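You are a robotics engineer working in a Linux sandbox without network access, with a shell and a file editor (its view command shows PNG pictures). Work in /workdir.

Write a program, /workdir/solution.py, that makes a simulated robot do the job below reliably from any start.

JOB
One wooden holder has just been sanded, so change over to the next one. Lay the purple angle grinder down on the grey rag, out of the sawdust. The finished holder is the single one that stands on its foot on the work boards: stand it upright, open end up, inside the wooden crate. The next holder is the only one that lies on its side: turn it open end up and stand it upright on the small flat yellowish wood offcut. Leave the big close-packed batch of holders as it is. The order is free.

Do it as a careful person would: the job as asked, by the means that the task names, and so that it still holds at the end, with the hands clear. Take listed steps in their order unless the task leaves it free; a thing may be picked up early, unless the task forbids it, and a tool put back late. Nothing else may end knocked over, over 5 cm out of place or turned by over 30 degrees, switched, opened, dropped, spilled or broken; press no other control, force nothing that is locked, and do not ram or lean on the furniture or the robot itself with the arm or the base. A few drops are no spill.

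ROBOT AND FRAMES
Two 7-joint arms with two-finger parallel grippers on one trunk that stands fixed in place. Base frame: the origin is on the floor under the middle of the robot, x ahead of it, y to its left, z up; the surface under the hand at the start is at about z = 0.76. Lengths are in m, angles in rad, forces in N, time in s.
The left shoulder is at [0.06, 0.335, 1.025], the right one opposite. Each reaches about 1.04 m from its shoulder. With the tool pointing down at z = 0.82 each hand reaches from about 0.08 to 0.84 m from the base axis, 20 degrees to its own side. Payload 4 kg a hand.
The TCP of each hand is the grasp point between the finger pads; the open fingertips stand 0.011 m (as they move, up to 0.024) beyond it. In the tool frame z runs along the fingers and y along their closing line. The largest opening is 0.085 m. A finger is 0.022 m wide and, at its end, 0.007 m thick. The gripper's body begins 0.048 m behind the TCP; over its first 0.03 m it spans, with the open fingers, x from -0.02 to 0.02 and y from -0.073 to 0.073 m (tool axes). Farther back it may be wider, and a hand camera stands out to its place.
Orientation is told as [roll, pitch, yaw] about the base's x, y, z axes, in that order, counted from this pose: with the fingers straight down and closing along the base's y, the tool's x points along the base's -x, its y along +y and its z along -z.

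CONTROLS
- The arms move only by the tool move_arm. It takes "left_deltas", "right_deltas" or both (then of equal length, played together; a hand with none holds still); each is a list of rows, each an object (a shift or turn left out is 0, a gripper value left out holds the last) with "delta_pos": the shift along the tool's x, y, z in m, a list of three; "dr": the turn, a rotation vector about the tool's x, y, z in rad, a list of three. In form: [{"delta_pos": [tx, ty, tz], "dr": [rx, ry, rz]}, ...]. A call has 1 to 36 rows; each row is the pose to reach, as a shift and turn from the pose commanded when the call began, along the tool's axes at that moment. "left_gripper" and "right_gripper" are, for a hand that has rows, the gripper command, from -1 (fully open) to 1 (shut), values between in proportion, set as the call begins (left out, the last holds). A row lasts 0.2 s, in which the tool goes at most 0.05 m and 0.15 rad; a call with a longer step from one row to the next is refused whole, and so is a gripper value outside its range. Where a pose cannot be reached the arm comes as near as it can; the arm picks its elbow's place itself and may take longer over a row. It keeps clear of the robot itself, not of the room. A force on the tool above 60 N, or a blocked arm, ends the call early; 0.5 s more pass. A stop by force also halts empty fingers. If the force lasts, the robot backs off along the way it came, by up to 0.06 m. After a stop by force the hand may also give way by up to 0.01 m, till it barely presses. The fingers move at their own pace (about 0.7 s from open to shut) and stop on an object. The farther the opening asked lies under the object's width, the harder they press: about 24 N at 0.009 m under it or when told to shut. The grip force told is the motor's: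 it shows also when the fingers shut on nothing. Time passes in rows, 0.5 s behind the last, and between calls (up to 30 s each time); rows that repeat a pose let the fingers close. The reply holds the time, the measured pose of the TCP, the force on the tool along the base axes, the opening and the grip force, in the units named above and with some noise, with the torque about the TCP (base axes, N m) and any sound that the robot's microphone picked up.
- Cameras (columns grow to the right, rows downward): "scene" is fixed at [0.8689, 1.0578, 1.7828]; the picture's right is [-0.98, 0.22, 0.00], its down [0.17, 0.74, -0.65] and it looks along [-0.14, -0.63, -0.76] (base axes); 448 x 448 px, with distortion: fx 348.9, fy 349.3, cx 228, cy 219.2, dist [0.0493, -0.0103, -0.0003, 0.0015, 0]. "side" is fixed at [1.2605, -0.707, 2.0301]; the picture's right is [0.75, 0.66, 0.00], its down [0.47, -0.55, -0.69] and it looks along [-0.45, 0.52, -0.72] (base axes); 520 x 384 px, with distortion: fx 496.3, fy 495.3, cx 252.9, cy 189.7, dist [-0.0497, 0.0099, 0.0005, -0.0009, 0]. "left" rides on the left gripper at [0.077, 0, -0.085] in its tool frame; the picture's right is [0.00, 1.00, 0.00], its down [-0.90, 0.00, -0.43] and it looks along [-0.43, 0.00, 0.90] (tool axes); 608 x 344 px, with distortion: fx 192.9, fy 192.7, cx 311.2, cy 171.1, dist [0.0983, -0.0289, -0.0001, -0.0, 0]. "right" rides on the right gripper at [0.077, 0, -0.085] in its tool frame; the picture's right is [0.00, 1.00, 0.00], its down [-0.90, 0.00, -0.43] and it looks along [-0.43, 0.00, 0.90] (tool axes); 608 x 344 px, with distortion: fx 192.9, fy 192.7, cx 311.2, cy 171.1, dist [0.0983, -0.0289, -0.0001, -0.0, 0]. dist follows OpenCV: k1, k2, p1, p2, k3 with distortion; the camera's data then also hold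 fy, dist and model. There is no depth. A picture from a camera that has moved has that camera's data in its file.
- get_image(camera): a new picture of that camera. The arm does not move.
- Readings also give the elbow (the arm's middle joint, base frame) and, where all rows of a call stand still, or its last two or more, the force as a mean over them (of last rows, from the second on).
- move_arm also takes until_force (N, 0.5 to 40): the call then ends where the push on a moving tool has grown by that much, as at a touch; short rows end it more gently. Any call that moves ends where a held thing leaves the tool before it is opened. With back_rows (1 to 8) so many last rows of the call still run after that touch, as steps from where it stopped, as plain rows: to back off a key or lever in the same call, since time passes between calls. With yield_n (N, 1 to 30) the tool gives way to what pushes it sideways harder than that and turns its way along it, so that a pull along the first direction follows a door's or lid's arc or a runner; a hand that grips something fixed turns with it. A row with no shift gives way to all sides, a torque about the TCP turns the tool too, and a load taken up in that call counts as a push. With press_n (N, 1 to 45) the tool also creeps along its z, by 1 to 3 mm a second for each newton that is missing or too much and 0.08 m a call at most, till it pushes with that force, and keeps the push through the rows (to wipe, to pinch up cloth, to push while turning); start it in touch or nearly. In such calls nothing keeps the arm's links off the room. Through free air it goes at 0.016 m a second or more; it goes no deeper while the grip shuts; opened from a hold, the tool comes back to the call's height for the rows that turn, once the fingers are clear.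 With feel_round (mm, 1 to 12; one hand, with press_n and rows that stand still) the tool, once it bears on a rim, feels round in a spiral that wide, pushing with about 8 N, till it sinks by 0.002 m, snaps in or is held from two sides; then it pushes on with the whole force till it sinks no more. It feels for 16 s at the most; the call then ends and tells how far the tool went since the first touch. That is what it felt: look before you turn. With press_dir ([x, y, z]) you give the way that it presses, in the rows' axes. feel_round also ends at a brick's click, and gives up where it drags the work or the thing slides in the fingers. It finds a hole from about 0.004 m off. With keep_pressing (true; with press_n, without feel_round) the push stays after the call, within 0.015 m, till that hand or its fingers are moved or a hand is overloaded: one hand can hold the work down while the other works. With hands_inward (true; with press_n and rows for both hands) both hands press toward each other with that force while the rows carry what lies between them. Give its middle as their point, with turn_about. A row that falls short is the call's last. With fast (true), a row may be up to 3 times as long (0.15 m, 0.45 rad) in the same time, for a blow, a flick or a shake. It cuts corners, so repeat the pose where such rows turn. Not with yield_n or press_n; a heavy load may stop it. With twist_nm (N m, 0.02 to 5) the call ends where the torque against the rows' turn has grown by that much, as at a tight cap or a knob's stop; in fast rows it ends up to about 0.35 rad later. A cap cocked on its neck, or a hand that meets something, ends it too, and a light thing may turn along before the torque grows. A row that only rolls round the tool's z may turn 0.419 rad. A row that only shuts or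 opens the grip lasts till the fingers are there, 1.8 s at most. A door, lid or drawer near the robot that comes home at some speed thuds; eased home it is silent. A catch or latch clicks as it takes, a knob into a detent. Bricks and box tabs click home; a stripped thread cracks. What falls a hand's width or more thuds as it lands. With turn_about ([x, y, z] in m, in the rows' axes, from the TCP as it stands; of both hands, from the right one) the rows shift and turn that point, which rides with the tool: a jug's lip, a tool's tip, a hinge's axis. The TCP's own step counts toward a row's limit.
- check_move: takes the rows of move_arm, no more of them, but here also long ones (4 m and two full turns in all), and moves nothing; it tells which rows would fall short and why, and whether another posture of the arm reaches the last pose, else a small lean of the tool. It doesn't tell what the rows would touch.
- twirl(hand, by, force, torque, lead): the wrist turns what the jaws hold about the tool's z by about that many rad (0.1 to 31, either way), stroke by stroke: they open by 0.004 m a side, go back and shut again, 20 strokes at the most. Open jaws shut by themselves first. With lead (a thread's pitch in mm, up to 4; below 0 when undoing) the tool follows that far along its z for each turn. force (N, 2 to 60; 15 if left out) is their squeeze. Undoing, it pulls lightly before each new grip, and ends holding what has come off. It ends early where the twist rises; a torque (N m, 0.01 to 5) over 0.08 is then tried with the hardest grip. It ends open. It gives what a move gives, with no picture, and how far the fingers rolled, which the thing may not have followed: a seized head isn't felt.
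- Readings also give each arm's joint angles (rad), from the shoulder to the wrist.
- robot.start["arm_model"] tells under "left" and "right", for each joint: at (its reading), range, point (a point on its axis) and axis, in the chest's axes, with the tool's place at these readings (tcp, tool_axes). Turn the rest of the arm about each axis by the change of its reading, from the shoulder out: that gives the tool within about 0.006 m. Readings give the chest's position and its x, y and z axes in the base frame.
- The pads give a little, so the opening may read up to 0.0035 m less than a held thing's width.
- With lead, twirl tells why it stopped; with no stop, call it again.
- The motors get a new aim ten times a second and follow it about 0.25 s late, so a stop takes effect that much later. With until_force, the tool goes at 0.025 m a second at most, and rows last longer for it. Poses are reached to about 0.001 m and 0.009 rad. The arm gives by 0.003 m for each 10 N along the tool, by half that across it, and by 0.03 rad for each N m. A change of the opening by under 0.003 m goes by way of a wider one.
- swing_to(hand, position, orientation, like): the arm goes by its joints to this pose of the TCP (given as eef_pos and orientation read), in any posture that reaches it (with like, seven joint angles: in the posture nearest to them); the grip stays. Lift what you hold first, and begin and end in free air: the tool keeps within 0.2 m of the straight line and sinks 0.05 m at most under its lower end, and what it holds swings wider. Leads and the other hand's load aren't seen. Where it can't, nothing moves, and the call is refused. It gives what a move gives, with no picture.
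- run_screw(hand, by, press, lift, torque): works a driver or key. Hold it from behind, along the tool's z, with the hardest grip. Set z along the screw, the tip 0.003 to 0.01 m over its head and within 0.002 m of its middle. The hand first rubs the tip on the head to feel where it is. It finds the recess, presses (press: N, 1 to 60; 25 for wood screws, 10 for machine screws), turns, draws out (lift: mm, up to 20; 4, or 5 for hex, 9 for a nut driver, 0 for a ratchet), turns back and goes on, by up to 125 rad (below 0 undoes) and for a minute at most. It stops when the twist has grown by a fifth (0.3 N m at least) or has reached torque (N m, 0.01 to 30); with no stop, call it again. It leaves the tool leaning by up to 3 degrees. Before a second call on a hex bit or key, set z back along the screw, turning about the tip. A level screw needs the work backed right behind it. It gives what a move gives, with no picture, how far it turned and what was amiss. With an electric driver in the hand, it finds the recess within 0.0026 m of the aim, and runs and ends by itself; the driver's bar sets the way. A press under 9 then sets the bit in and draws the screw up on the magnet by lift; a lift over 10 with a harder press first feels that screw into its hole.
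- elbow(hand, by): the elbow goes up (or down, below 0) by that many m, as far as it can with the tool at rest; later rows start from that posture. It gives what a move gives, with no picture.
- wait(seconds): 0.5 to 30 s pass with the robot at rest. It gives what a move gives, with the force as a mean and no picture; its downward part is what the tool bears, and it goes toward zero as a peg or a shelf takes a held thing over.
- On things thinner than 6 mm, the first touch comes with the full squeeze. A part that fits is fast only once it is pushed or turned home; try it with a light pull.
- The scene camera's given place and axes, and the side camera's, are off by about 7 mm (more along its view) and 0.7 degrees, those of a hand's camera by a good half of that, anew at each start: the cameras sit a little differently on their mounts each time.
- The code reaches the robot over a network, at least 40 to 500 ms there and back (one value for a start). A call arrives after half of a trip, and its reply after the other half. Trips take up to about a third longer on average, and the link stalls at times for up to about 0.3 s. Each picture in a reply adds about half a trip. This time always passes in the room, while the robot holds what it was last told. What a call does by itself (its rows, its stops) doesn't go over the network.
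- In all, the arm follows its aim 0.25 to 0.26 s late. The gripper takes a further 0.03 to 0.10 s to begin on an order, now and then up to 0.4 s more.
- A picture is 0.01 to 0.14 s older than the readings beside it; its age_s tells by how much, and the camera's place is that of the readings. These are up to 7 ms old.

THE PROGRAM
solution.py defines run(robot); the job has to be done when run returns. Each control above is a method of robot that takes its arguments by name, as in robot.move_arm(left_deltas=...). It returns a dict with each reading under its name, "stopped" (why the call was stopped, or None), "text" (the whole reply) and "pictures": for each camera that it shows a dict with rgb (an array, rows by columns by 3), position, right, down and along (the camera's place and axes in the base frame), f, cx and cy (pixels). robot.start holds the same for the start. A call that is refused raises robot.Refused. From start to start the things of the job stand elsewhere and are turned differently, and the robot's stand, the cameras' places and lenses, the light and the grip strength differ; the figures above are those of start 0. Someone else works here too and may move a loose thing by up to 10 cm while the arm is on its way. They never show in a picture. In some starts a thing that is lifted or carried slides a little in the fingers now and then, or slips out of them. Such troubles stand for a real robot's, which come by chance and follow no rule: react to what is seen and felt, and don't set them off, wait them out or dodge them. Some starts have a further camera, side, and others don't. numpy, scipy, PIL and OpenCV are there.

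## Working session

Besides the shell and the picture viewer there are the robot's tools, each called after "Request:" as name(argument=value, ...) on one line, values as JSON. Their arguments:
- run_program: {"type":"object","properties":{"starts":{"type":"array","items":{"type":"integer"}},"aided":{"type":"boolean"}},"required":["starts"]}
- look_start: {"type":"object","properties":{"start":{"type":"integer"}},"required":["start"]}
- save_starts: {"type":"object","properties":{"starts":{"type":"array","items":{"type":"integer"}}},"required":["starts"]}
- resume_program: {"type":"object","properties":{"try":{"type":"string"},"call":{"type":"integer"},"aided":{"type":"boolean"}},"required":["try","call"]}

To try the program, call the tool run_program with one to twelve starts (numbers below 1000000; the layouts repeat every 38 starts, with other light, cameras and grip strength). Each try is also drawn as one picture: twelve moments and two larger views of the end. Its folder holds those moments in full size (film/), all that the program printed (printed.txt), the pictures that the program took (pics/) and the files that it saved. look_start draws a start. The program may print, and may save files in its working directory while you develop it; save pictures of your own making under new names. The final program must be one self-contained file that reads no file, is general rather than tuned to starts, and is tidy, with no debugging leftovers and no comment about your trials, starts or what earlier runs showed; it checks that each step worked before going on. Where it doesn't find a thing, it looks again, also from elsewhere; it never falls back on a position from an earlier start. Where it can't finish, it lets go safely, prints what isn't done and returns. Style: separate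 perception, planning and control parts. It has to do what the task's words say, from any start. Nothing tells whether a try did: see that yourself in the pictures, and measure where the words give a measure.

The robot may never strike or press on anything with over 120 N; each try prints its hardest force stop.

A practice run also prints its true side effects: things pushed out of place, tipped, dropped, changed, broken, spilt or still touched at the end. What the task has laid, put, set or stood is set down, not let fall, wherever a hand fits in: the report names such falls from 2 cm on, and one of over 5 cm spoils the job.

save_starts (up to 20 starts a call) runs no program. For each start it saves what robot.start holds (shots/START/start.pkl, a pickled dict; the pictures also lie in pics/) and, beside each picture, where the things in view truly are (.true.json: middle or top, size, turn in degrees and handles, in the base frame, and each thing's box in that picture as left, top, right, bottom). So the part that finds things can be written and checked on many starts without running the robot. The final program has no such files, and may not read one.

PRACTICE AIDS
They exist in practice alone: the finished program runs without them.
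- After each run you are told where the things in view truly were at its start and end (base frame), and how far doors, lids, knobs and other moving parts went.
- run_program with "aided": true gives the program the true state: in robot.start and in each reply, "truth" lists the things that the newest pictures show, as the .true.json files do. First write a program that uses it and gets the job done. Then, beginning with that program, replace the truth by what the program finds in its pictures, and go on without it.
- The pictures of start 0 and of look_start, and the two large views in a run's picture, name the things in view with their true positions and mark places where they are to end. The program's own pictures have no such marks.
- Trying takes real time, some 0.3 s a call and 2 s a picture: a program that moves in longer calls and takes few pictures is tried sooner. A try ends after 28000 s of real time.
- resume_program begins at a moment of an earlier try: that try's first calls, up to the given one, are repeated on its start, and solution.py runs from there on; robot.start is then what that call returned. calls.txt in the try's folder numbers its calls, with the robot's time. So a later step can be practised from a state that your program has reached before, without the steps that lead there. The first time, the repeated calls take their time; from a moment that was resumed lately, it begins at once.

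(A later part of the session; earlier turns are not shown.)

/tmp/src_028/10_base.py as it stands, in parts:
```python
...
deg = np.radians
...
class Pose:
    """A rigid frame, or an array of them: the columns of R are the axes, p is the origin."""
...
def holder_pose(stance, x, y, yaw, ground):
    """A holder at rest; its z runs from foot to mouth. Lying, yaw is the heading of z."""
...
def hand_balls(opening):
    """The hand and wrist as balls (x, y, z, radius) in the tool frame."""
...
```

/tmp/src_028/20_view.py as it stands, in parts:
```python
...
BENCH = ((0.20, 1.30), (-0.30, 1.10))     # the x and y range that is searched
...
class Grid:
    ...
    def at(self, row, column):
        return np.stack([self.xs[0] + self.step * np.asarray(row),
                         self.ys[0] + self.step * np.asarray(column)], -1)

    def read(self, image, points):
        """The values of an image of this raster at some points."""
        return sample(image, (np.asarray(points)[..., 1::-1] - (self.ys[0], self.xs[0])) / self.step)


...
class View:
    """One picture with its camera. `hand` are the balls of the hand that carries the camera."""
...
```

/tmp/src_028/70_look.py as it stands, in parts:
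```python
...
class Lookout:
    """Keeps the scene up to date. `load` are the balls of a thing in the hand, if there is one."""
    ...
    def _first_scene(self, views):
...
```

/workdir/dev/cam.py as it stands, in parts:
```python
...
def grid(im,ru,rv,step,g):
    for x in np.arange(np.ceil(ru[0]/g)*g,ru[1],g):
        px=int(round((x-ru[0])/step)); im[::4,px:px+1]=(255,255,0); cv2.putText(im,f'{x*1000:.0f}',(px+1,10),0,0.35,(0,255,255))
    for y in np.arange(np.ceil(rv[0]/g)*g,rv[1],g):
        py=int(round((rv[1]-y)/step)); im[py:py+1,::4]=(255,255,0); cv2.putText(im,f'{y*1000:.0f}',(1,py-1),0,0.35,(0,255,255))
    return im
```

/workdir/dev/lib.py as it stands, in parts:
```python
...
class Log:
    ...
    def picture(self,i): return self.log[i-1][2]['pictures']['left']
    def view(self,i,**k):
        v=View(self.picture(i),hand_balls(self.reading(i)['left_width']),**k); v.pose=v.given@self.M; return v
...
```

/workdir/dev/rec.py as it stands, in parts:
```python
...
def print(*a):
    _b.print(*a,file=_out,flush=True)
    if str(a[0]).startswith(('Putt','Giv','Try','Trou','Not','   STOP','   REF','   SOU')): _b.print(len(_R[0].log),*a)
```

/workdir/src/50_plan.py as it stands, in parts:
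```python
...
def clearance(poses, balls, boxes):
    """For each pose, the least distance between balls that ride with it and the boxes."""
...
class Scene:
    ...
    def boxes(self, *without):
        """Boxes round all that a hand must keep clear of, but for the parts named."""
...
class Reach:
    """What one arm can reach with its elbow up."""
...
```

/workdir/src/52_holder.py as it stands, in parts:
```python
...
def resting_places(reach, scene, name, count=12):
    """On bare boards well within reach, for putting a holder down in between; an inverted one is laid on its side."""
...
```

Request:
run_program(starts=[32,81,86,115,5,7,10,49], aided=true)

```text
start 32: the program ran to its end; ended at 545 s after 325 calls; force stops 0; side effects: none; picture: runs/030_start32/film.png
truly, at the start (base frame, m): angle grinder middle [0.764, -0.038, 0.816], turned -4.0 degrees; grey rag middle [0.6, 0.189, 0.795]; rough wooden holder middle [1.007, 0.265, 0.841], turned 26.0 degrees; crate top [0.948, 0.588, 0.794], turned -1.0 degrees; rough wooden holder middle [0.635, 0.82, 0.814], turned -160.0 degrees; wood offcut middle [0.455, 0.408, 0.793], turned 135.0 degrees; sanded wooden holder middle [0.381, -0.44, 0.819], turned -89.0 degrees; sanded wooden holder middle [0.453, -0.454, 0.819], turned 91.0 degrees; sanded wooden holder middle [0.453, -0.374, 0.819], turned 179.0 degrees; sanded wooden holder middle [0.384, -0.526, 0.819], turned 0.0 degrees; sanded wooden holder middle [0.456, -0.535, 0.819], turned 0.0 degrees; sanded wooden holder middle [0.529, -0.461, 0.819], turned -180.0 degrees; sanded wooden holder middle [0.388, -0.607, 0.819], turned -90.0 degrees; sanded wooden holder middle [0.533, -0.537, 0.819], turned -90.0 degrees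; sanded wooden holder middle [0.461, -0.613, 0.819], turned -91.0 degrees; sanded wooden holder middle [0.605, -0.452, 0.819], turned -90.0 degrees
truly, at the end (base frame, m): angle grinder middle [0.603, 0.183, 0.816], turned 46.0 degrees; grey rag middle [0.598, 0.188, 0.79]; rough wooden holder middle [0.951, 0.629, 0.853], turned 123.0 degrees; crate top [0.948, 0.588, 0.794], turned -1.0 degrees; rough wooden holder middle [0.453, 0.407, 0.863], turned 37.0 degrees; wood offcut middle [0.455, 0.408, 0.793], turned 135.0 degrees; sanded wooden holder middle [0.453, -0.454, 0.819], turned 91.0 degrees; sanded wooden holder middle [0.381, -0.44, 0.819], turned -89.0 degrees; sanded wooden holder middle [0.456, -0.535, 0.819], turned 0.0 degrees; sanded wooden holder middle [0.529, -0.461, 0.819], turned -180.0 degrees; sanded wooden holder middle [0.453, -0.374, 0.819], turned 179.0 degrees; sanded wooden holder middle [0.384, -0.526, 0.819], turned 0.0 degrees; sanded wooden holder middle [0.533, -0.537, 0.819], turned -90.0 degrees; sanded wooden holder middle [0.461, -0.613, 0.819], turned -91.0 degrees; sanded wooden holder middle [0.605, -0.452, 0.819], turned -90.0 degrees; sanded wooden holder middle [0.388, -0.607, 0.819], turned -90.0 degrees
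truly, parts that move: sanding pad turns from 0 (shut) to 360 (open) degrees: -0 at the start, -169 to -0 on the way, -169 at the end; grinder switch slides from 0 (shut) to 12 (open) mm: -0 at the start, -0 to -0 on the way, -0 at the end; speed dial turns from 0 (shut) to 180 (open) degrees: 90 at the start, 90 to 90 on the way, 90 at the end; spindle lock button slides from 0 (shut) to 4 (open) mm: -0 at the start, -0 to -0 on the way, -0 at the end
39 Trouble with standing the finished holder in the crate: the finished holder is no longer where it was.
79 Trouble with standing the finished holder in the crate: the finished holder has slipped out of the fingers.

start 81: the program ran to its end; ended at 3440 s after 1620 calls; force stops 0; side effects: rough tipped; picture: runs/030_start81/film.png
truly, at the start (base frame, m): angle grinder middle [0.764, -0.038, 0.816], turned -4.0 degrees; grey rag middle [0.6, 0.189, 0.795]; rough wooden holder middle [0.897, 0.29, 0.841], turned -140.0 degrees; crate top [0.664, 0.545, 0.794], turned 176.0 degrees; rough wooden holder middle [0.635, 0.82, 0.814], turned -160.0 degrees; wood offcut middle [0.375, 0.643, 0.793], turned 64.0 degrees; sanded wooden holder middle [0.529, -0.461, 0.819], turned -180.0 degrees; sanded wooden holder middle [0.453, -0.454, 0.819], turned 91.0 degrees; sanded wooden holder middle [0.605, -0.452, 0.819], turned -90.0 degrees; sanded wooden holder middle [0.533, -0.537, 0.819], turned -90.0 degrees; sanded wooden holder middle [0.453, -0.374, 0.819], turned 179.0 degrees; sanded wooden holder middle [0.456, -0.535, 0.819], turned 0.0 degrees; sanded wooden holder middle [0.611, -0.533, 0.819], turned 0.0 degrees; sanded wooden holder middle [0.381, -0.44, 0.819], turned -89.0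 degrees; sanded wooden holder middle [0.384, -0.526, 0.819], turned 0.0 degrees; sanded wooden holder middle [0.687, -0.456, 0.819], turned -90.0 degrees
truly, at the end (base frame, m): angle grinder middle [0.6, 0.184, 0.816], turned 42.0 degrees; grey rag middle [0.598, 0.189, 0.79]; rough wooden holder middle [0.842, 0.116, 0.814], turned 165.0 degrees; crate top [0.664, 0.545, 0.794], turned 176.0 degrees; rough wooden holder middle [0.376, 0.642, 0.863], turned 79.0 degrees; wood offcut middle [0.375, 0.643, 0.793], turned 64.0 degrees; sanded wooden holder middle [0.453, -0.454, 0.819], turned 91.0 degrees; sanded wooden holder middle [0.381, -0.44, 0.819], turned -89.0 degrees; sanded wooden holder middle [0.456, -0.535, 0.819], turned 0.0 degrees; sanded wooden holder middle [0.529, -0.461, 0.819], turned -180.0 degrees; sanded wooden holder middle [0.453, -0.374, 0.819], turned 179.0 degrees; sanded wooden holder middle [0.384, -0.526, 0.819], turned 0.0 degrees; sanded wooden holder middle [0.533, -0.537, 0.819], turned -90.0 degrees; wooden crate middle [0.664, 0.545, 0.887], turned 176.0 degrees; sanded wooden holder middle [0.461, -0.613, 0.819], turned -91.0 degrees; sanded wooden holder middle [0.605, -0.452, 0.819], turned -90.0 degrees
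truly, parts that move: sanding pad turns from 0 (shut) to 360 (open) degrees: -0 at the start, -55.7 to 0.7 on the way, -55.7 at the end; grinder switch slides from 0 (shut) to 12 (open) mm: -0 at the start, -0 to -0 on the way, -0 at the end; speed dial turns from 0 (shut) to 180 (open) degrees: 90 at the start, 90 to 90 on the way, 90 at the end; spindle lock button slides from 0 (shut) to 4 (open) mm: -0 at the start, -0 to -0 on the way, -0 at the end
54    STOP 54 move_arm stopped in row 12 (left hand): the held thing left the tool; the commanded pose is now the measured one
54    SOUND 54 heard thud
54 Trouble with standing the finished holder in the crate: the arm was stopped: stopped in row 12 (left hand): the held thing left the tool; the commanded pose is now the measured one.
122 Trouble with standing the finished holder in the crate: the holder did not meet its support where it should.
213 Trouble with standing the finished holder in the crate: the holder has slid to the ends of the fingers.
367 Trouble with standing the finished holder in the crate: the holder has slid to the ends of the fingers.
507 Trouble with standing the next holder on the offcut: the arm fell short.
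748 Trouble with standing the finished holder in the crate: the holder has slid to the ends of the fingers.
814 Trouble with standing the finished holder in the crate: the holder has slid to the ends of the fingers.
1206 Trouble with standing the finished holder in the crate: the holder has slid to the ends of the fingers.
1246 Trouble with standing the finished holder in the crate: the holder has slid to the ends of the fingers.
1291 Trouble with standing the finished holder in the crate: the holder cannot be put there as it is held.
1371 Trouble with standing the finished holder in the crate: the holder has slid to the ends of the fingers.
1436 Trouble with standing the finished holder in the crate: the holder has slid to the ends of the fingers.
1620 Not done: standing the finished holder in the crate.

start 86: the program ran to its end; ended at 458 s after 257 calls; force stops 0; side effects: none; picture: runs/030_start86/film.png
truly, at the start (base frame, m): angle grinder middle [0.764, -0.038, 0.816], turned -4.0 degrees; grey rag middle [0.6, 0.189, 0.795]; rough wooden holder middle [0.901, 0.179, 0.841], turned 112.0 degrees; crate top [0.738, 0.538, 0.794], turned 9.0 degrees; rough wooden holder middle [0.635, 0.82, 0.814], turned -160.0 degrees; wood offcut middle [0.391, 0.444, 0.793], turned -144.0 degrees; speed dial middle [0.689, -0.068, 0.807], turned to 90.0 degrees (shut 0.0, open 180.0)
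truly, at the end (base frame, m): angle grinder middle [0.595, 0.18, 0.816], turned 35.0 degrees; grey rag middle [0.599, 0.188, 0.79]; rough wooden holder middle [0.737, 0.536, 0.853], turned 124.0 degrees; crate top [0.738, 0.538, 0.794], turned 9.0 degrees; rough wooden holder middle [0.391, 0.443, 0.863], turned 27.0 degrees; wood offcut middle [0.391, 0.444, 0.793], turned -144.0 degrees; sanded wooden holder middle [0.453, -0.454, 0.819], turned 91.0 degrees; sanded wooden holder middle [0.381, -0.44, 0.819], turned -89.0 degrees; sanded wooden holder middle [0.456, -0.535, 0.819], turned 0.0 degrees; sanded wooden holder middle [0.529, -0.461, 0.819], turned -180.0 degrees; sanded wooden holder middle [0.453, -0.374, 0.819], turned 179.0 degrees; sanded wooden holder middle [0.384, -0.526, 0.819], turned 0.0 degrees; sanded wooden holder middle [0.533, -0.537, 0.819], turned -90.0 degrees; sanded wooden holder middle [0.461, -0.613, 0.819], turned -91.0 degrees; sanded wooden holder middle [0.605, -0.452, 0.819], turned -90.0 degrees; sanded wooden holder middle [0.388, -0.607, 0.819], turned -90.0 degrees
truly, parts that move: speed dial turns from 0 (shut) to 180 (open) degrees: 90 at the start, 90 to 90 on the way, 90 at the end; sanding pad turns from 0 (shut) to 360 (open) degrees: -0 at the start, -141.8 to 0.3 on the way, -141.5 at the end; grinder switch slides from 0 (shut) to 12 (open) mm: -0 at the start, -0 to -0 on the way, -0 at the end; spindle lock button slides from 0 (shut) to 4 (open) mm: -0 at the start, -0 to -0 on the way, -0 at the end

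start 115: the program ran to its end; ended at 924 s after 516 calls; force stops 0; side effects: none; picture: runs/030_start115/film.png
truly, at the start (base frame, m): angle grinder middle [0.764, -0.038, 0.816], turned -4.0 degrees; grey rag middle [0.6, 0.189, 0.795]; rough wooden holder middle [0.98, 0.189, 0.841], turned 22.0 degrees; crate top [0.972, 0.514, 0.794], turned 173.0 degrees; rough wooden holder middle [0.635, 0.82, 0.814], turned -160.0 degrees; wood offcut middle [0.453, 0.491, 0.793], turned -57.0 degrees; sanded wooden holder middle [0.529, -0.461, 0.819], turned -180.0 degrees; sanded wooden holder middle [0.533, -0.537, 0.819], turned -90.0 degrees; sanded wooden holder middle [0.453, -0.454, 0.819], turned 91.0 degrees; sanded wooden holder middle [0.456, -0.535, 0.819], turned 0.0 degrees; sanded wooden holder middle [0.605, -0.452, 0.819], turned -90.0 degrees; sanded wooden holder middle [0.611, -0.533, 0.819], turned 0.0 degrees; sanded wooden holder middle [0.453, -0.374, 0.819], turned 179.0 degrees; sanded wooden holder middle [0.384, -0.526, 0.819], turned 0.0 degrees; sanded wooden holder middle [0.381, -0.44, 0.819], turned -89.0 degrees; sanded wooden holder middle [0.461, -0.613, 0.819], turned -91.0 degrees
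truly, at the end (base frame, m): angle grinder middle [0.6, 0.183, 0.816], turned 45.0 degrees; grey rag middle [0.597, 0.189, 0.79]; rough wooden holder middle [0.994, 0.514, 0.853], turned -91.0 degrees; crate top [0.974, 0.517, 0.794], turned 174.0 degrees; rough wooden holder middle [0.451, 0.495, 0.863], turned 33.0 degrees; wood offcut middle [0.453, 0.491, 0.793], turned -57.0 degrees; sanded wooden holder middle [0.453, -0.454, 0.819], turned 91.0 degrees; sanded wooden holder middle [0.381, -0.44, 0.819], turned -89.0 degrees; sanded wooden holder middle [0.456, -0.535, 0.819], turned 0.0 degrees; sanded wooden holder middle [0.529, -0.461, 0.819], turned -180.0 degrees; sanded wooden holder middle [0.453, -0.374, 0.819], turned 179.0 degrees; sanded wooden holder middle [0.384, -0.526, 0.819], turned 0.0 degrees; sanded wooden holder middle [0.533, -0.537, 0.819], turned -90.0 degrees; sanded wooden holder middle [0.461, -0.613, 0.819], turned -91.0 degrees; sanded wooden holder middle [0.605, -0.452, 0.819], turned -90.0 degrees; sanded wooden holder middle [0.388, -0.607, 0.819], turned -90.0 degrees
truly, parts that move: sanding pad turns from 0 (shut) to 360 (open) degrees: -0 at the start, -157.4 to 0.2 on the way, -157.4 at the end; grinder switch slides from 0 (shut) to 12 (open) mm: -0 at the start, -0 to -0 on the way, -0 at the end; speed dial turns from 0 (shut) to 180 (open) degrees: 90 at the start, 90 to 90 on the way, 90 at the end; spindle lock button slides from 0 (shut) to 4 (open) mm: -0 at the start, -0 to -0 on the way, -0 at the end
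40 Trouble with standing the finished holder in the crate: the finished holder is no longer where it was.
114    STOP 114 move_arm stopped in row 13 (left hand): the held thing left the tool; the commanded pose is now the measured one
114 Trouble with standing the finished holder in the crate: the arm was stopped: stopped in row 13 (left hand): the held thing left the tool; the commanded pose is now the measured one.
194    STOP 194 move_arm stopped in row 14 (left hand): the held thing left the tool; the commanded pose is now the measured one
194    SOUND 194 heard thud
194 Trouble with standing the finished holder in the crate: the arm was stopped: stopped in row 14 (left hand): the held thing left the tool; the commanded pose is now the measured one.

start 5: the program ran to its end; ended at 1009 s after 586 calls; force stops 0; side effects: none; picture: runs/030_start5/film.png
truly, at the start (base frame, m): angle grinder middle [0.764, -0.037, 0.816], turned -4.0 degrees; grey rag middle [0.6, 0.189, 0.795]; rough wooden holder middle [0.897, 0.29, 0.841], turned -140.0 degrees; crate top [0.664, 0.545, 0.794], turned 176.0 degrees; rough wooden holder middle [0.635, 0.82, 0.814], turned -160.0 degrees; wood offcut middle [0.375, 0.643, 0.793], turned 64.0 degrees; wooden crate middle [0.664, 0.545, 0.887], turned 176.0 degrees; sanded wooden holder middle [0.381, -0.44, 0.819], turned -89.0 degrees; sanded wooden holder middle [0.453, -0.454, 0.819], turned 91.0 degrees; sanded wooden holder middle [0.453, -0.374, 0.819], turned 179.0 degrees; sanded wooden holder middle [0.384, -0.526, 0.819], turned 0.0 degrees; sanded wooden holder middle [0.456, -0.535, 0.819], turned 0.0 degrees; sanded wooden holder middle [0.529, -0.461, 0.819], turned -180.0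 degrees; sanded wooden holder middle [0.533, -0.537, 0.819], turned -90.0 degrees; sanded wooden holder middle [0.388, -0.607, 0.819], turned -90.0 degrees; sanded wooden holder middle [0.461, -0.613, 0.819], turned -91.0 degrees
truly, at the end (base frame, m): angle grinder middle [0.598, 0.18, 0.816], turned 42.0 degrees; grey rag middle [0.593, 0.183, 0.789]; rough wooden holder middle [0.663, 0.545, 0.853], turned -143.0 degrees; crate top [0.664, 0.545, 0.794], turned 176.0 degrees; rough wooden holder middle [0.373, 0.64, 0.863], turned -115.0 degrees; wood offcut middle [0.375, 0.643, 0.793], turned 64.0 degrees; sanded wooden holder middle [0.453, -0.454, 0.819], turned 91.0 degrees; sanded wooden holder middle [0.381, -0.44, 0.819], turned -89.0 degrees; sanded wooden holder middle [0.456, -0.535, 0.819], turned 0.0 degrees; sanded wooden holder middle [0.529, -0.461, 0.819], turned -180.0 degrees; sanded wooden holder middle [0.453, -0.374, 0.819], turned 179.0 degrees; sanded wooden holder middle [0.384, -0.526, 0.819], turned 0.0 degrees; sanded wooden holder middle [0.533, -0.537, 0.819], turned -90.0 degrees; sanded wooden holder middle [0.461, -0.613, 0.819], turned -91.0 degrees; wooden crate middle [0.664, 0.545, 0.887], turned 176.0 degrees; sanded wooden holder middle [0.605, -0.452, 0.819], turned -90.0 degrees
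truly, parts that move: sanding pad turns from 0 (shut) to 360 (open) degrees: -0 at the start, -87.9 to 0.2 on the way, -87.9 at the end; grinder switch slides from 0 (shut) to 12 (open) mm: -0 at the start, -0 to -0 on the way, -0 at the end; speed dial turns from 0 (shut) to 180 (open) degrees: 90 at the start, 90 to 90 on the way, 90 at the end; spindle lock button slides from 0 (shut) to 4 (open) mm: -0 at the start, -0 to -0 on the way, -0 at the end
49 Trouble with standing the finished holder in the crate: the finished holder is no longer where it was.
122 Trouble with standing the next holder on the offcut: the holder cannot be put there as it is held.
188 Trouble with standing the next holder on the offcut: the holder has slid to the ends of the fingers.
239    STOP 239 move_arm stopped in row 12 (left hand): the held thing left the tool; the commanded pose is now the measured one
239 Trouble with standing the next holder on the offcut: the arm was stopped: stopped in row 12 (left hand): the held thing left the tool; the commanded pose is now the measured one.
321 Trouble with standing the next holder on the offcut: the holder has slid to the ends of the fingers.
330    STOP 330 move_arm stopped in row 12 (left hand): the held thing left the tool; the commanded pose is now the measured one
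330    SOUND 330 heard thud
400    STOP 400 move_arm stopped in row 7 (left hand): the held thing left the tool; the commanded pose is now the measured one
400 Trouble with standing the next holder on the offcut: the arm was stopped: stopped in row 7 (left hand): the held thing left the tool; the commanded pose is now the measured one.

start 7: the program ran to its end; ended at 502 s after 275 calls; force stops 0; side effects: none; picture: runs/030_start7/film.png
truly, at the start (base frame, m): angle grinder middle [0.764, -0.038, 0.816], turned -4.0 degrees; grey rag middle [0.6, 0.189, 0.795]; rough wooden holder middle [0.942, 0.142, 0.841], turned 29.0 degrees; crate top [0.95, 0.538, 0.794], turned -31.0 degrees; rough wooden holder middle [0.635, 0.82, 0.814], turned -160.0 degrees; wood offcut middle [0.365, 0.488, 0.793], turned -120.0 degrees; speed dial middle [0.689, -0.068, 0.807], turned to 90.0 degrees (shut 0.0, open 180.0)
truly, at the end (base frame, m): angle grinder middle [0.6, 0.185, 0.816], turned 52.0 degrees; grey rag middle [0.597, 0.188, 0.79]; rough wooden holder middle [0.954, 0.581, 0.853], turned 15.0 degrees; crate top [0.95, 0.538, 0.794], turned -31.0 degrees; rough wooden holder middle [0.369, 0.486, 0.863], turned 31.0 degrees; wood offcut middle [0.365, 0.488, 0.793], turned -120.0 degrees; sanded wooden holder middle [0.453, -0.454, 0.819], turned 91.0 degrees; sanded wooden holder middle [0.381, -0.44, 0.819], turned -89.0 degrees; sanded wooden holder middle [0.456, -0.535, 0.819], turned 0.0 degrees; sanded wooden holder middle [0.529, -0.461, 0.819], turned -180.0 degrees; sanded wooden holder middle [0.453, -0.374, 0.819], turned 179.0 degrees; sanded wooden holder middle [0.384, -0.526, 0.819], turned 0.0 degrees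; sanded wooden holder middle [0.533, -0.537, 0.819], turned -90.0 degrees; sanded wooden holder middle [0.461, -0.613, 0.819], turned -91.0 degrees; sanded wooden holder middle [0.605, -0.452, 0.819], turned -90.0 degrees; sanded wooden holder middle [0.388, -0.607, 0.819], turned -90.0 degrees
truly, parts that move: speed dial turns from 0 (shut) to 180 (open) degrees: 90 at the start, 90 to 90 on the way, 90 at the end; sanding pad turns from 0 (shut) to 360 (open) degrees: -0 at the start, -144.3 to 0.1 on the way, -144.3 at the end; grinder switch slides from 0 (shut) to 12 (open) mm: -0 at the start, -0 to -0 on the way, -0 at the end; spindle lock button slides from 0 (shut) to 4 (open) mm: -0 at the start, -0 to -0 on the way, -0 at the end

start 10: the program ran to its end; ended at 519 s after 252 calls; force stops 0; side effects: none; picture: runs/030_start10/film.png
truly, at the start (base frame, m): angle grinder middle [0.764, -0.038, 0.816], turned -4.0 degrees; grey rag middle [0.6, 0.189, 0.795]; rough wooden holder middle [0.901, 0.179, 0.841], turned 112.0 degrees; crate top [0.738, 0.538, 0.794], turned 9.0 degrees; rough wooden holder middle [0.635, 0.82, 0.814], turned -160.0 degrees; wood offcut middle [0.391, 0.444, 0.793], turned -144.0 degrees; wooden crate middle [0.738, 0.538, 0.887], turned 9.0 degrees; speed dial middle [0.689, -0.068, 0.807], turned to 90.0 degrees (shut 0.0, open 180.0)
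truly, at the end (base frame, m): angle grinder middle [0.607, 0.181, 0.816], turned 33.0 degrees; grey rag middle [0.598, 0.188, 0.791]; rough wooden holder middle [0.734, 0.539, 0.853], turned 125.0 degrees; crate top [0.738, 0.538, 0.794], turned 9.0 degrees; rough wooden holder middle [0.389, 0.446, 0.863], turned 34.0 degrees; wood offcut middle [0.391, 0.444, 0.793], turned -144.0 degrees; sanded wooden holder middle [0.453, -0.454, 0.819], turned 91.0 degrees; sanded wooden holder middle [0.381, -0.44, 0.819], turned -89.0 degrees; sanded wooden holder middle [0.456, -0.535, 0.819], turned 0.0 degrees; sanded wooden holder middle [0.529, -0.461, 0.819], turned -180.0 degrees; sanded wooden holder middle [0.453, -0.374, 0.819], turned 179.0 degrees; sanded wooden holder middle [0.384, -0.526, 0.819], turned 0.0 degrees; sanded wooden holder middle [0.533, -0.537, 0.819], turned -90.0 degrees; sanded wooden holder middle [0.461, -0.613, 0.819], turned -91.0 degrees; sanded wooden holder middle [0.605, -0.452, 0.819], turned -90.0 degrees; sanded wooden holder middle [0.388, -0.607, 0.819], turned -90.0 degrees
truly, parts that move: speed dial turns from 0 (shut) to 180 (open) degrees: 90 at the start, 90 to 90 on the way, 90 at the end; sanding pad turns from 0 (shut) to 360 (open) degrees: -0 at the start, -86.1 to 0.7 on the way, -86.1 at the end; grinder switch slides from 0 (shut) to 12 (open) mm: -0 at the start, -0 to -0 on the way, -0 at the end; spindle lock button slides from 0 (shut) to 4 (open) mm: -0 at the start, -0 to -0 on the way, -0 at the end

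start 49: the program ran to its end; ended at 604 s after 382 calls; force stops 0; side effects: none; picture: runs/030_start49/film.png
truly, at the start (base frame, m): angle grinder middle [0.764, -0.038, 0.816], turned -4.0 degrees; grey rag middle [0.6, 0.189, 0.795]; rough wooden holder middle [0.854, 0.098, 0.841], turned -174.0 degrees; crate top [0.923, 0.375, 0.794], turned -179.0 degrees; rough wooden holder middle [0.635, 0.82, 0.814], turned -160.0 degrees; wood offcut middle [0.336, 0.435, 0.793], turned 70.0 degrees; speed dial middle [0.689, -0.068, 0.807], turned to 90.0 degrees (shut 0.0, open 180.0)
truly, at the end (base frame, m): angle grinder middle [0.602, 0.178, 0.816], turned 65.0 degrees; grey rag middle [0.598, 0.187, 0.789]; rough wooden holder middle [0.88, 0.375, 0.853], turned -177.0 degrees; crate top [0.923, 0.375, 0.794], turned -179.0 degrees; rough wooden holder middle [0.335, 0.436, 0.863], turned 70.0 degrees; wood offcut middle [0.336, 0.435, 0.793], turned 70.0 degrees; sanded wooden holder middle [0.453, -0.454, 0.819], turned 91.0 degrees; sanded wooden holder middle [0.381, -0.44, 0.819], turned -89.0 degrees; sanded wooden holder middle [0.456, -0.535, 0.819], turned 0.0 degrees; sanded wooden holder middle [0.529, -0.461, 0.819], turned -180.0 degrees; sanded wooden holder middle [0.453, -0.374, 0.819], turned 179.0 degrees; sanded wooden holder middle [0.384, -0.526, 0.819], turned 0.0 degrees; sanded wooden holder middle [0.533, -0.537, 0.819], turned -90.0 degrees; sanded wooden holder middle [0.461, -0.613, 0.819], turned -91.0 degrees; sanded wooden holder middle [0.605, -0.452, 0.819], turned -90.0 degrees; sanded wooden holder middle [0.388, -0.607, 0.819], turned -90.0 degrees
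truly, parts that move: speed dial turns from 0 (shut) to 180 (open) degrees: 90 at the start, 90 to 90 on the way, 90 at the end; sanding pad turns from 0 (shut) to 360 (open) degrees: -0 at the start, -134.1 to 1 on the way, -134.1 at the end; grinder switch slides from 0 (shut) to 12 (open) mm: -0 at the start, -0 to -0 on the way, -0 at the end; spindle lock button slides from 0 (shut) to 4 (open) mm: -0 at the start, -0 to -0 on the way, -0 at the end
170 Trouble with standing the next holder on the offcut: the holder did not meet its support where it should.
```

```bash
cd /workdir && grep -v "track\|feel_towards False\| grasp \| swing\|CHECK" runs/030_start81/trace.txt | cut -c1-125 | head -90
```

```text
  34 see crate 0.54 [0.663 0.544 0.784] err[-1, -1, -10] tilt 0/None
  34 find_rag [0.607 0.192] area 0.037
  34 see finished 0.47 [0.897 0.29  0.843] err[0, 1, 2] tilt 0/0
  34 see next 0.55 [0.635 0.821 0.816] err[0, 1, 2] tilt 87/87
  34 see offcut 0.77 [0.376 0.642 0.784] err[1, -1, -9] tilt 0/0
  34 see grinder 0.67 [ 0.762 -0.038  0.818] err[-3, 0, 2] tilt 10/97
  34 plan_holder (0.897,0.290,0.885 h39 l40^) skew 0 -> [0.683 0.543 0.855] place
  51 find 0.56 d[0, 0, 0] 0deg err[0, -1, 3] tilt 0/0
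   STOP 54 move_arm stopped in row 12 (left hand): the held thing left the tool; the commanded pose is now the measured one
   SOUND 54 heard thud
Trouble with standing the finished holder in the crate: the arm was stopped: stopped in row 12 (left hand): the held thing le
  71 see finished 0.45 [0.929 0.356 0.816] err[0, 0, 2] tilt 87/87
  71 plan_holder (0.890,0.325,0.821 h38 l53^) skew 0 -> [0.84  0.18  0.816] rest
  88 find 0.58 d[1, 1, -2] 1deg err[0, 0, 0] tilt 86/87
  97 find 0.56 d[0, 0, 1] 0deg err[0, -1, 1] tilt 87/88
  99 feel_towards True left 16mm (0.804,0.144,0.822 h45 l53^)
 102 plan_holder (0.820,0.160,0.824 h46 l43^) skew 0 -> [0.84  0.18  0.816] rest
 114 find 0.56 d[1, 1, -1] 0deg err[-1, 0, 1] tilt 87/87
 119 find 0.55 d[0, 0, 0] 0deg err[0, 0, 1] tilt 87/87
 121 feel_towards True left 41mm (0.820,0.159,0.848 h45 l43^)
Trouble with standing the finished holder in the crate: the holder did not meet its support where it should.
 128 find 0.52 d[2, 1, -25] 0deg err[0, -1, 0] tilt 88/88
 133 find 0.52 d[0, 0, 0] 0deg err[0, 0, 1] tilt 87/87
 135 feel_towards True left 17mm (0.813,0.164,0.848 h30 l43^)
 156 see finished 0.47 [0.841 0.18  0.816] err[0, 1, 2] tilt 87/87
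 156 plan_holder (0.820,0.168,0.826 h30 l23^) skew 0 -> [0.84  0.18  0.816] rest
 170 find 0.59 d[0, 0, 0] 0deg err[-1, 0, 1] tilt 88/87
 173 find 0.59 d[0, 0, 0] 0deg err[0, 0, 1] tilt 87/87
 175 feel_towards True left 17mm (0.819,0.167,0.828 h29 l23^)
 178 plan_holder (0.816,0.166,0.824 h30 l43^) skew 0 -> [0.84  0.18  0.816] rest
 190 find 0.60 d[0, 0, 0] 1deg err[-1, 0, 2] tilt 88/87
 195 find 0.60 d[0, 0, -1] 0deg err[-1, 0, 1] tilt 87/86
 197 feel_towards True left 18mm (0.816,0.166,0.825 h30 l44^)
 200 plan_holder (0.798,0.156,0.821 h30 l53^) skew 0 -> [0.84  0.18  0.816] rest
 213 find 0.53 d[0, 0, -19] 1deg err[0, 1, 0] tilt 88/89
Trouble with standing the finished holder in the crate: the holder has slid to the ends of the fingers.
 215 feel_towards True left 53mm (0.798,0.154,0.837 h30 l53^)
 234 see finished 0.49 [0.842 0.18  0.816] err[1, 1, 2] tilt 87/87
 234 plan_holder (0.800,0.155,0.834 h30 l23^) skew 0 -> [0.84  0.18  0.816] rest
 250 find 0.58 d[0, 0, -1] 0deg err[0, 0, 2] tilt 88/87
 253 find 0.58 d[0, 0, -1] 0deg err[0, 0, 1] tilt 87/87
 255 feel_towards True left 17mm (0.798,0.155,0.834 h29 l24^)
 258 plan_holder (0.806,0.160,0.814 h30 l23^) skew 0 -> [0.84  0.18  0.816] rest
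 270 find 0.62 d[0, 0, 0] 0deg err[0, 0, 2] tilt 87/87
 275 find 0.61 d[0, 0, 0] 0deg err[0, 0, 1] tilt 87/87
 277 feel_towards True left 18mm (0.805,0.159,0.815 h30 l23^)
 280 plan_holder (0.817,0.166,0.825 h30 l33v) skew 0 -> [0.84  0.18  0.816] rest
 296 find 0.52 d[-1, -1, 0] 0deg err[-2, -1, 3] tilt 87/87
 301 find 0.52 d[0, 0, 0] 0deg err[-2, -1, 2] tilt 87/87
 303 feel_towards True left 20mm (0.817,0.166,0.826 h30 l33v)
 306 plan_holder (0.819,0.170,0.826 h30 l23^) skew 0 -> [0.84  0.18  0.816] rest
 322 find 0.57 d[0, 0, -1] 0deg err[0, 0, 1] tilt 88/87
 327 find 0.57 d[0, 0, 0] 0deg err[0, 0, 1] tilt 87/86
 329 feel_towards True left 17mm (0.817,0.174,0.827 h14 l24^)
 332 plan_holder (0.817,0.174,0.826 h15 l23^) skew 0 -> [0.84  0.18  0.816] rest
 344 find 0.61 d[0, 0, -1] 0deg err[0, 0, 1] tilt 88/87
 349 find 0.60 d[0, 0, -1] 0deg err[-1, 0, 0] tilt 87/86
 351 feel_towards True left 16mm (0.816,0.173,0.828 h15 l23^)
 354 plan_holder (0.796,0.167,0.824 h15 l33^) skew 0 -> [0.84  0.18  0.816] rest
 367 find 0.52 d[-6, -2, -28] 3deg err[-2, 0, 1] tilt 90/88
Trouble with standing the finished holder in the crate: the holder has slid to the ends of the fingers.
 369 feel_towards True left 67mm (0.795,0.168,0.851 h15 l33^)
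 393 see finished 0.48 [0.837 0.18  0.816] err[0, 1, 2] tilt 87/87
 393 plan_holder (0.818,0.175,0.815 h14 l23^) skew 0 -> [0.84  0.18  0.816] rest
 409 find 0.60 d[0, 0, -1] 0deg err[0, 0, 1] tilt 87/87
 414 find 0.58 d[-1, 0, 0] 0deg err[-1, 1, 2] tilt 87/87
 416 feel_towards True left 18mm (0.822,0.185,0.817 h-14 l23^)
 419 plan_holder (0.816,0.186,0.826 h-15 l23^) skew 0 -> [0.84  0.18  0.816] rest
 431 find 0.60 d[0, 0, -1] 1deg err[-1, 0, 1] tilt 88/87
 436 find 0.59 d[0, 0, -2] 1deg err[-1, 0, 0] tilt 88/86
 438 feel_towards True left 16mm (0.816,0.186,0.826 h-15 l24^)
 441 plan_holder (0.796,0.192,0.824 h-15 l33^) skew 0 -> [0.84  0.18  0.816] rest
 453 find 0.58 d[1, 0, -1] 0deg err[-1, 0, 1] tilt 88/87
 458 find 0.53 d[2, 0, -32] 0deg err[0, 0, 1] tilt 87/87
 463 find 0.54 d[0, 0, 1] 1deg err[0, 0, 2] tilt 87/87
 465 feel_towards True left 17mm (0.793,0.193,0.856 h-15 l33^)
 468 plan_holder (0.813,0.188,0.822 h-16 l53^) skew 0 -> [0.84  0.18  0.816] rest
 481 find 0.55 d[1, 0, -1] 0deg err[-1, 1, 1] tilt 87/87
 486 find 0.56 d[0, 0, 0] 1deg err[-1, 0, 1] tilt 86/87
 488 feel_towards True left 17mm (0.811,0.188,0.821 h-15 l52^)
 491 plan_holder (0.635,0.821,0.816 h106 l13^) skew 4 -> [0.52  0.82  0.816] rest
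Trouble with standing the next holder on the offcut: the arm fell short.
 518 find 0.43 d[-1, -1, -1] 0deg err[0, 1, 1] tilt 87/87
 520 feel_towards True left 17mm (0.519,0.820,0.818 h44 l13^)
 536 see next 0.58 [0.519 0.821 0.816] err[0, 1, 2] tilt 87/87
 539 plan_holder (0.519,0.821,0.816 h-134 l7v) skew 0 -> [0.376 0.642 0.865] place
 557 find 0.60 d[-1, -1, -2] 0deg err[0, 1, 1] tilt 87/87
 567 find 0.53 d[0, 0, 0] 0deg err[1, 1, 1] tilt 55/55
 581 find 0.60 d[3, -1, 0] 0deg err[0, 0, 0] tilt 1/1
 583 feel_towards True left 17mm (0.368,0.643,0.865 h-11 l79^)
```

```bash
cd /workdir && cat > dev/t_81.py <<'E'
import sys; sys.path.insert(0,'/workdir/dev')
from lib import *
L=Log('030_start81'); V=[L.view(i) for i in L.pics[:8]]
f='/tmp/s81.pkl'
class A: pass
lo=Lookout(A()); lo._first_scene([View(L.picture(i),hand_balls(0.085)) for i in L.pics[:8]]); S=lo.scene
S.finished=holder_pose('lying',0.84,0.18,deg(30),S.ground)
R=Reach(L.start,'left')
rests=resting_places(R,S,'finished')
print(np.unique(np.c_[rests.poses.p[:,:2].round(2),rests.costs.round(2)],axis=0))
spots=np.column_stack([S.bench.bare, np.full(len(S.bench.bare), S.ground + 0.02)])
room=clearance(Pose(spots), np.zeros((1, 4)), S.boxes('finished', "bench"))
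print(len(spots),(room>0.08).sum())
import matplotlib; matplotlib.use('Agg')
E
python3 - <<'E'
exec(open('/workdir/dev/t_81.py').read().split('import matplotlib')[0])
B=S.bench; im=np.dstack([B.top*120+B.raised*100]*3).astype(np.uint8)
print(im.shape,BENCH)
im=cv2.resize(im,None,fx=2,fy=2)
def px(p): return tuple(int(v) for v in (2*(np.array(p[:2])-B.grid.at(0,0))/0.004)[::-1])
for s,r in zip(spots,room): cv2.circle(im,px(s),3,(0,255,0) if r>0.08 else (0,0,255),-1)
for p in rests.poses.p: cv2.circle(im,px(p),7,(255,0,0),2)
for n in('finished','next','offcut','grinder','crate'): cv2.putText(im,n,px(getattr(S,n).p),0,0.5,(0,255,255))
cv2.imwrite('/tmp/b.png',im)
E
```

```text
[[0.78 0.18 0.32]
 [0.81 0.12 0.26]
 [0.81 0.24 0.14]
 [0.84 0.18 0.01]
 [0.87 0.82 0.66]
 [1.   0.47 0.34]
 [1.03 0.53 0.42]
 [1.03 0.6  0.52]
 [1.06 0.08 0.27]
 [1.06 0.15 0.23]
 [1.06 0.21 0.23]
 [1.06 0.44 0.43]]
203 177
(275, 350, 3) ((0.2, 1.3), (-0.3, 1.1))
```

View /tmp/b.png

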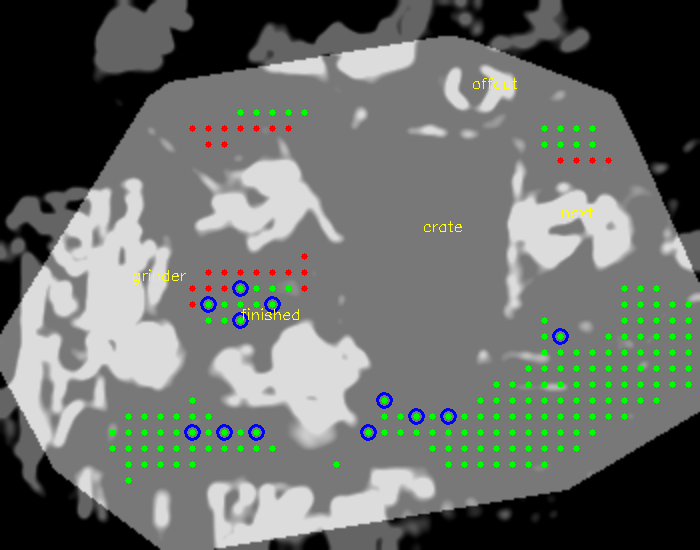

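```bash
cd /workdir && grep -n "def screened" -A14 src/20_view.py; grep -n "def board_texture" -A14 src/*.py; grep -n "def top_down" -A16 src/20_view.py; grep -n "^class View" -A42 src/20_view.py; grep -n "bench\.\|BenchMap" src/*.py | grep -v "^src/40" | cut -c1-170
```

```text
137:    def screened(self, balls):
138-        """The same view without what lies behind these balls."""
139-        view = copy.copy(self)
140-        view._screen(self.pose.local(balls[:, :3]), balls[:, 3])
141-        return view
142-
143-    def _rays(self, pixels):
144-        bent = (np.asarray(pixels, float) - self.centre) / self.focal
145-        xy = bent
146-        for _ in range(12):
147-            xy = xy + 0.8 * (bent - self._bend(xy))
148-        return np.concatenate([xy, np.ones_like(xy[..., :1])], -1)
149-
150-    def _bend(self, xy):
151-        k1, k2, p1, p2, k3 = self.dist.tolist()
src/20_view.py:181:def board_texture(view, grid, z, crate=None):
src/20_view.py-182-    grey, valid = view.top_down(view.log[..., 1], grid, z, crate)
src/20_view.py-183-    weight = valid.astype(np.float32)
src/20_view.py-184-    grain = blur(grey, 1.0) - blur(grey * weight, 6.0) / np.maximum(blur(weight, 6.0), 1e-3)
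src/20_view.py-185-    return np.tanh(grain / 0.06), valid
src/20_view.py-186-
src/20_view.py-187-
src/20_view.py-188-def rough_bench_height(views):
src/20_view.py-189-    """The height at which the views agree best on the grain of the boards."""
src/20_view.py-190-    grid = Grid(*BENCH, 0.005)
src/20_view.py-191-    agreement = []
src/20_view.py-192-    for z in BENCH_HEIGHTS:
src/20_view.py-193-        layers = np.array([np.multiply(*board_texture(view, grid, z)) for view in views])
src/20_view.py-194-        agreement.append(np.sum(layers.sum(0) ** 2) / np.sum(layers ** 2))
src/20_view.py-195-    return float(BENCH_HEIGHTS[np.argmax(agreement)])
171:    def top_down(self, image, grid, z, crate=None, slant=1.3):
172-        """The image laid onto the level plane at z, and where that is in view at no more than this slant."""
173-        points = grid.points(z)
174-        pixels = self.project(points)
175-        valid = (sample(self.free, pixels) > 0.99) & (gap(points, self.pose.p) < slant * (self.pose.p[2] - z))
176-        if crate is not None:
177-            valid[valid] = ~hidden_by(crate, self.pose.p, points[valid])
178-        return sample(image, pixels), valid
179-
180-
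181-def board_texture(view, grid, z, crate=None):
182-    grey, valid = view.top_down(view.log[..., 1], grid, z, crate)
183-    weight = valid.astype(np.float32)
184-    grain = blur(grey, 1.0) - blur(grey * weight, 6.0) / np.maximum(blur(weight, 6.0), 1e-3)
185-    return np.tanh(grain / 0.06), valid
186-
187-
87:class View:
88-    """One picture with its camera. `hand` are the balls of the hand that carries the camera."""
89-
90-    def __init__(self, picture, hand):
91-        self.rgb = np.asarray(picture["rgb"], np.float32)
92-        self.given = Pose(picture["position"], np.column_stack(
93-            [picture["right"], picture["down"], picture["along"]]))
94-        self.pose = self.given
95-        self.focal = np.array([picture["f"], picture.get("fy", picture["f"])])
96-        self.centre = np.array([picture["cx"], picture["cy"]])
97-        self.dist = np.asarray(picture.get("dist", np.zeros(5)), float)
98-        self.free_range = np.pad(np.full(np.subtract(self.rgb.shape[:2], 6), FAR, np.float32), 3)
99-        self._screen(CAMERA_IN_TOOL.local(hand[:, :3]), hand[:, 3])
100-        self.log = np.log(blur(self.rgb, 0.6) + 12)
101-        self.channels = self.log @ EDGE_COLOURS
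102-        self.lines = line_features(self.channels)
103-
104-    @cached_property
105-    def coarse(self):
106-        """The same view at half the resolution, in which lines are found from farther off."""
107-        view = copy.copy(self)
108-        view.free_range = self.free_range[::2, ::2].copy()
109-        view.channels = cv2.resize(blur(self.channels, 1.0), None, fx=0.5, fy=0.5, interpolation=cv2.INTER_AREA)
110-        view.focal, view.centre = self.focal / 2, (self.centre - 0.5) / 2
111-        view.lines = line_features(view.channels)
112-        return view
113-
114-    @cached_property
115-    def markings(self):
116-        """Per pixel: how much paler or darker it is than its surroundings, finely and coarsely."""
117-        light = self.channels[..., 0]
118-        return np.stack([np.tanh((blur(light, size) - blur(light, 3 * size)) / 0.08) for size in (1.3, 4.0)], -1)
119-
120-    @cached_property
121-    def grinder_colours(self):
122-        return grinder_colours(self)
123-
124-    def _screen(self, centres, radii):
125-        """Notes for each pixel how far the camera sees before one of these balls, in its frame, is in the way."""
126-        size = self.rgb.shape[1::-1]
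127-        rays = self._rays(np.stack(np.meshgrid(*map(np.arange, size)), -1)[::2, ::2])
128-        rays /= np.linalg.norm(rays, axis=-1, keepdims=True)
129-        reach = np.full(rays.shape[:2], FAR, np.float32)
src/10_base.py:1:"""Change-over at a sanding bench.
src/50_plan.py:94:    """What is known of the bench."""
src/50_plan.py:103:    bench: BenchMap
src/50_plan.py:331:    margin = scene.bench.margin(points)
src/52_holder.py:148:        clutter = np.min(gap(targets.p[:, None], scene.bench.bare), 1, initial=0.1) * ~in_crate(scene.crate, targets.p)
src/52_holder.py:189:    spots = np.column_stack([scene.bench.bare, np.full(len(scene.bench.bare), scene.ground + 0.02)])
src/52_holder.py:259:    return (rise < 0.07 and room > 0.005 and scene.bench.margin(holder.p) > 0.04
src/60_arm.py:132:        """Goes by its joints into the posture with the elbow up. Both ends must be high above the bench."""
src/70_look.py:7:# Tool places (x, y, z, heading, lean, roll; degrees) from which the left hand's camera covers the bench.
src/70_look.py:71:        bench = BenchMap(views, ground, crate)
src/70_look.py:108:        """Looks for a thing where it was last and, unless it is plain to see there, all over the bench."""
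src/70_look.py:139:            scene.bench = BenchMap(views, scene.ground, scene.crate)
```

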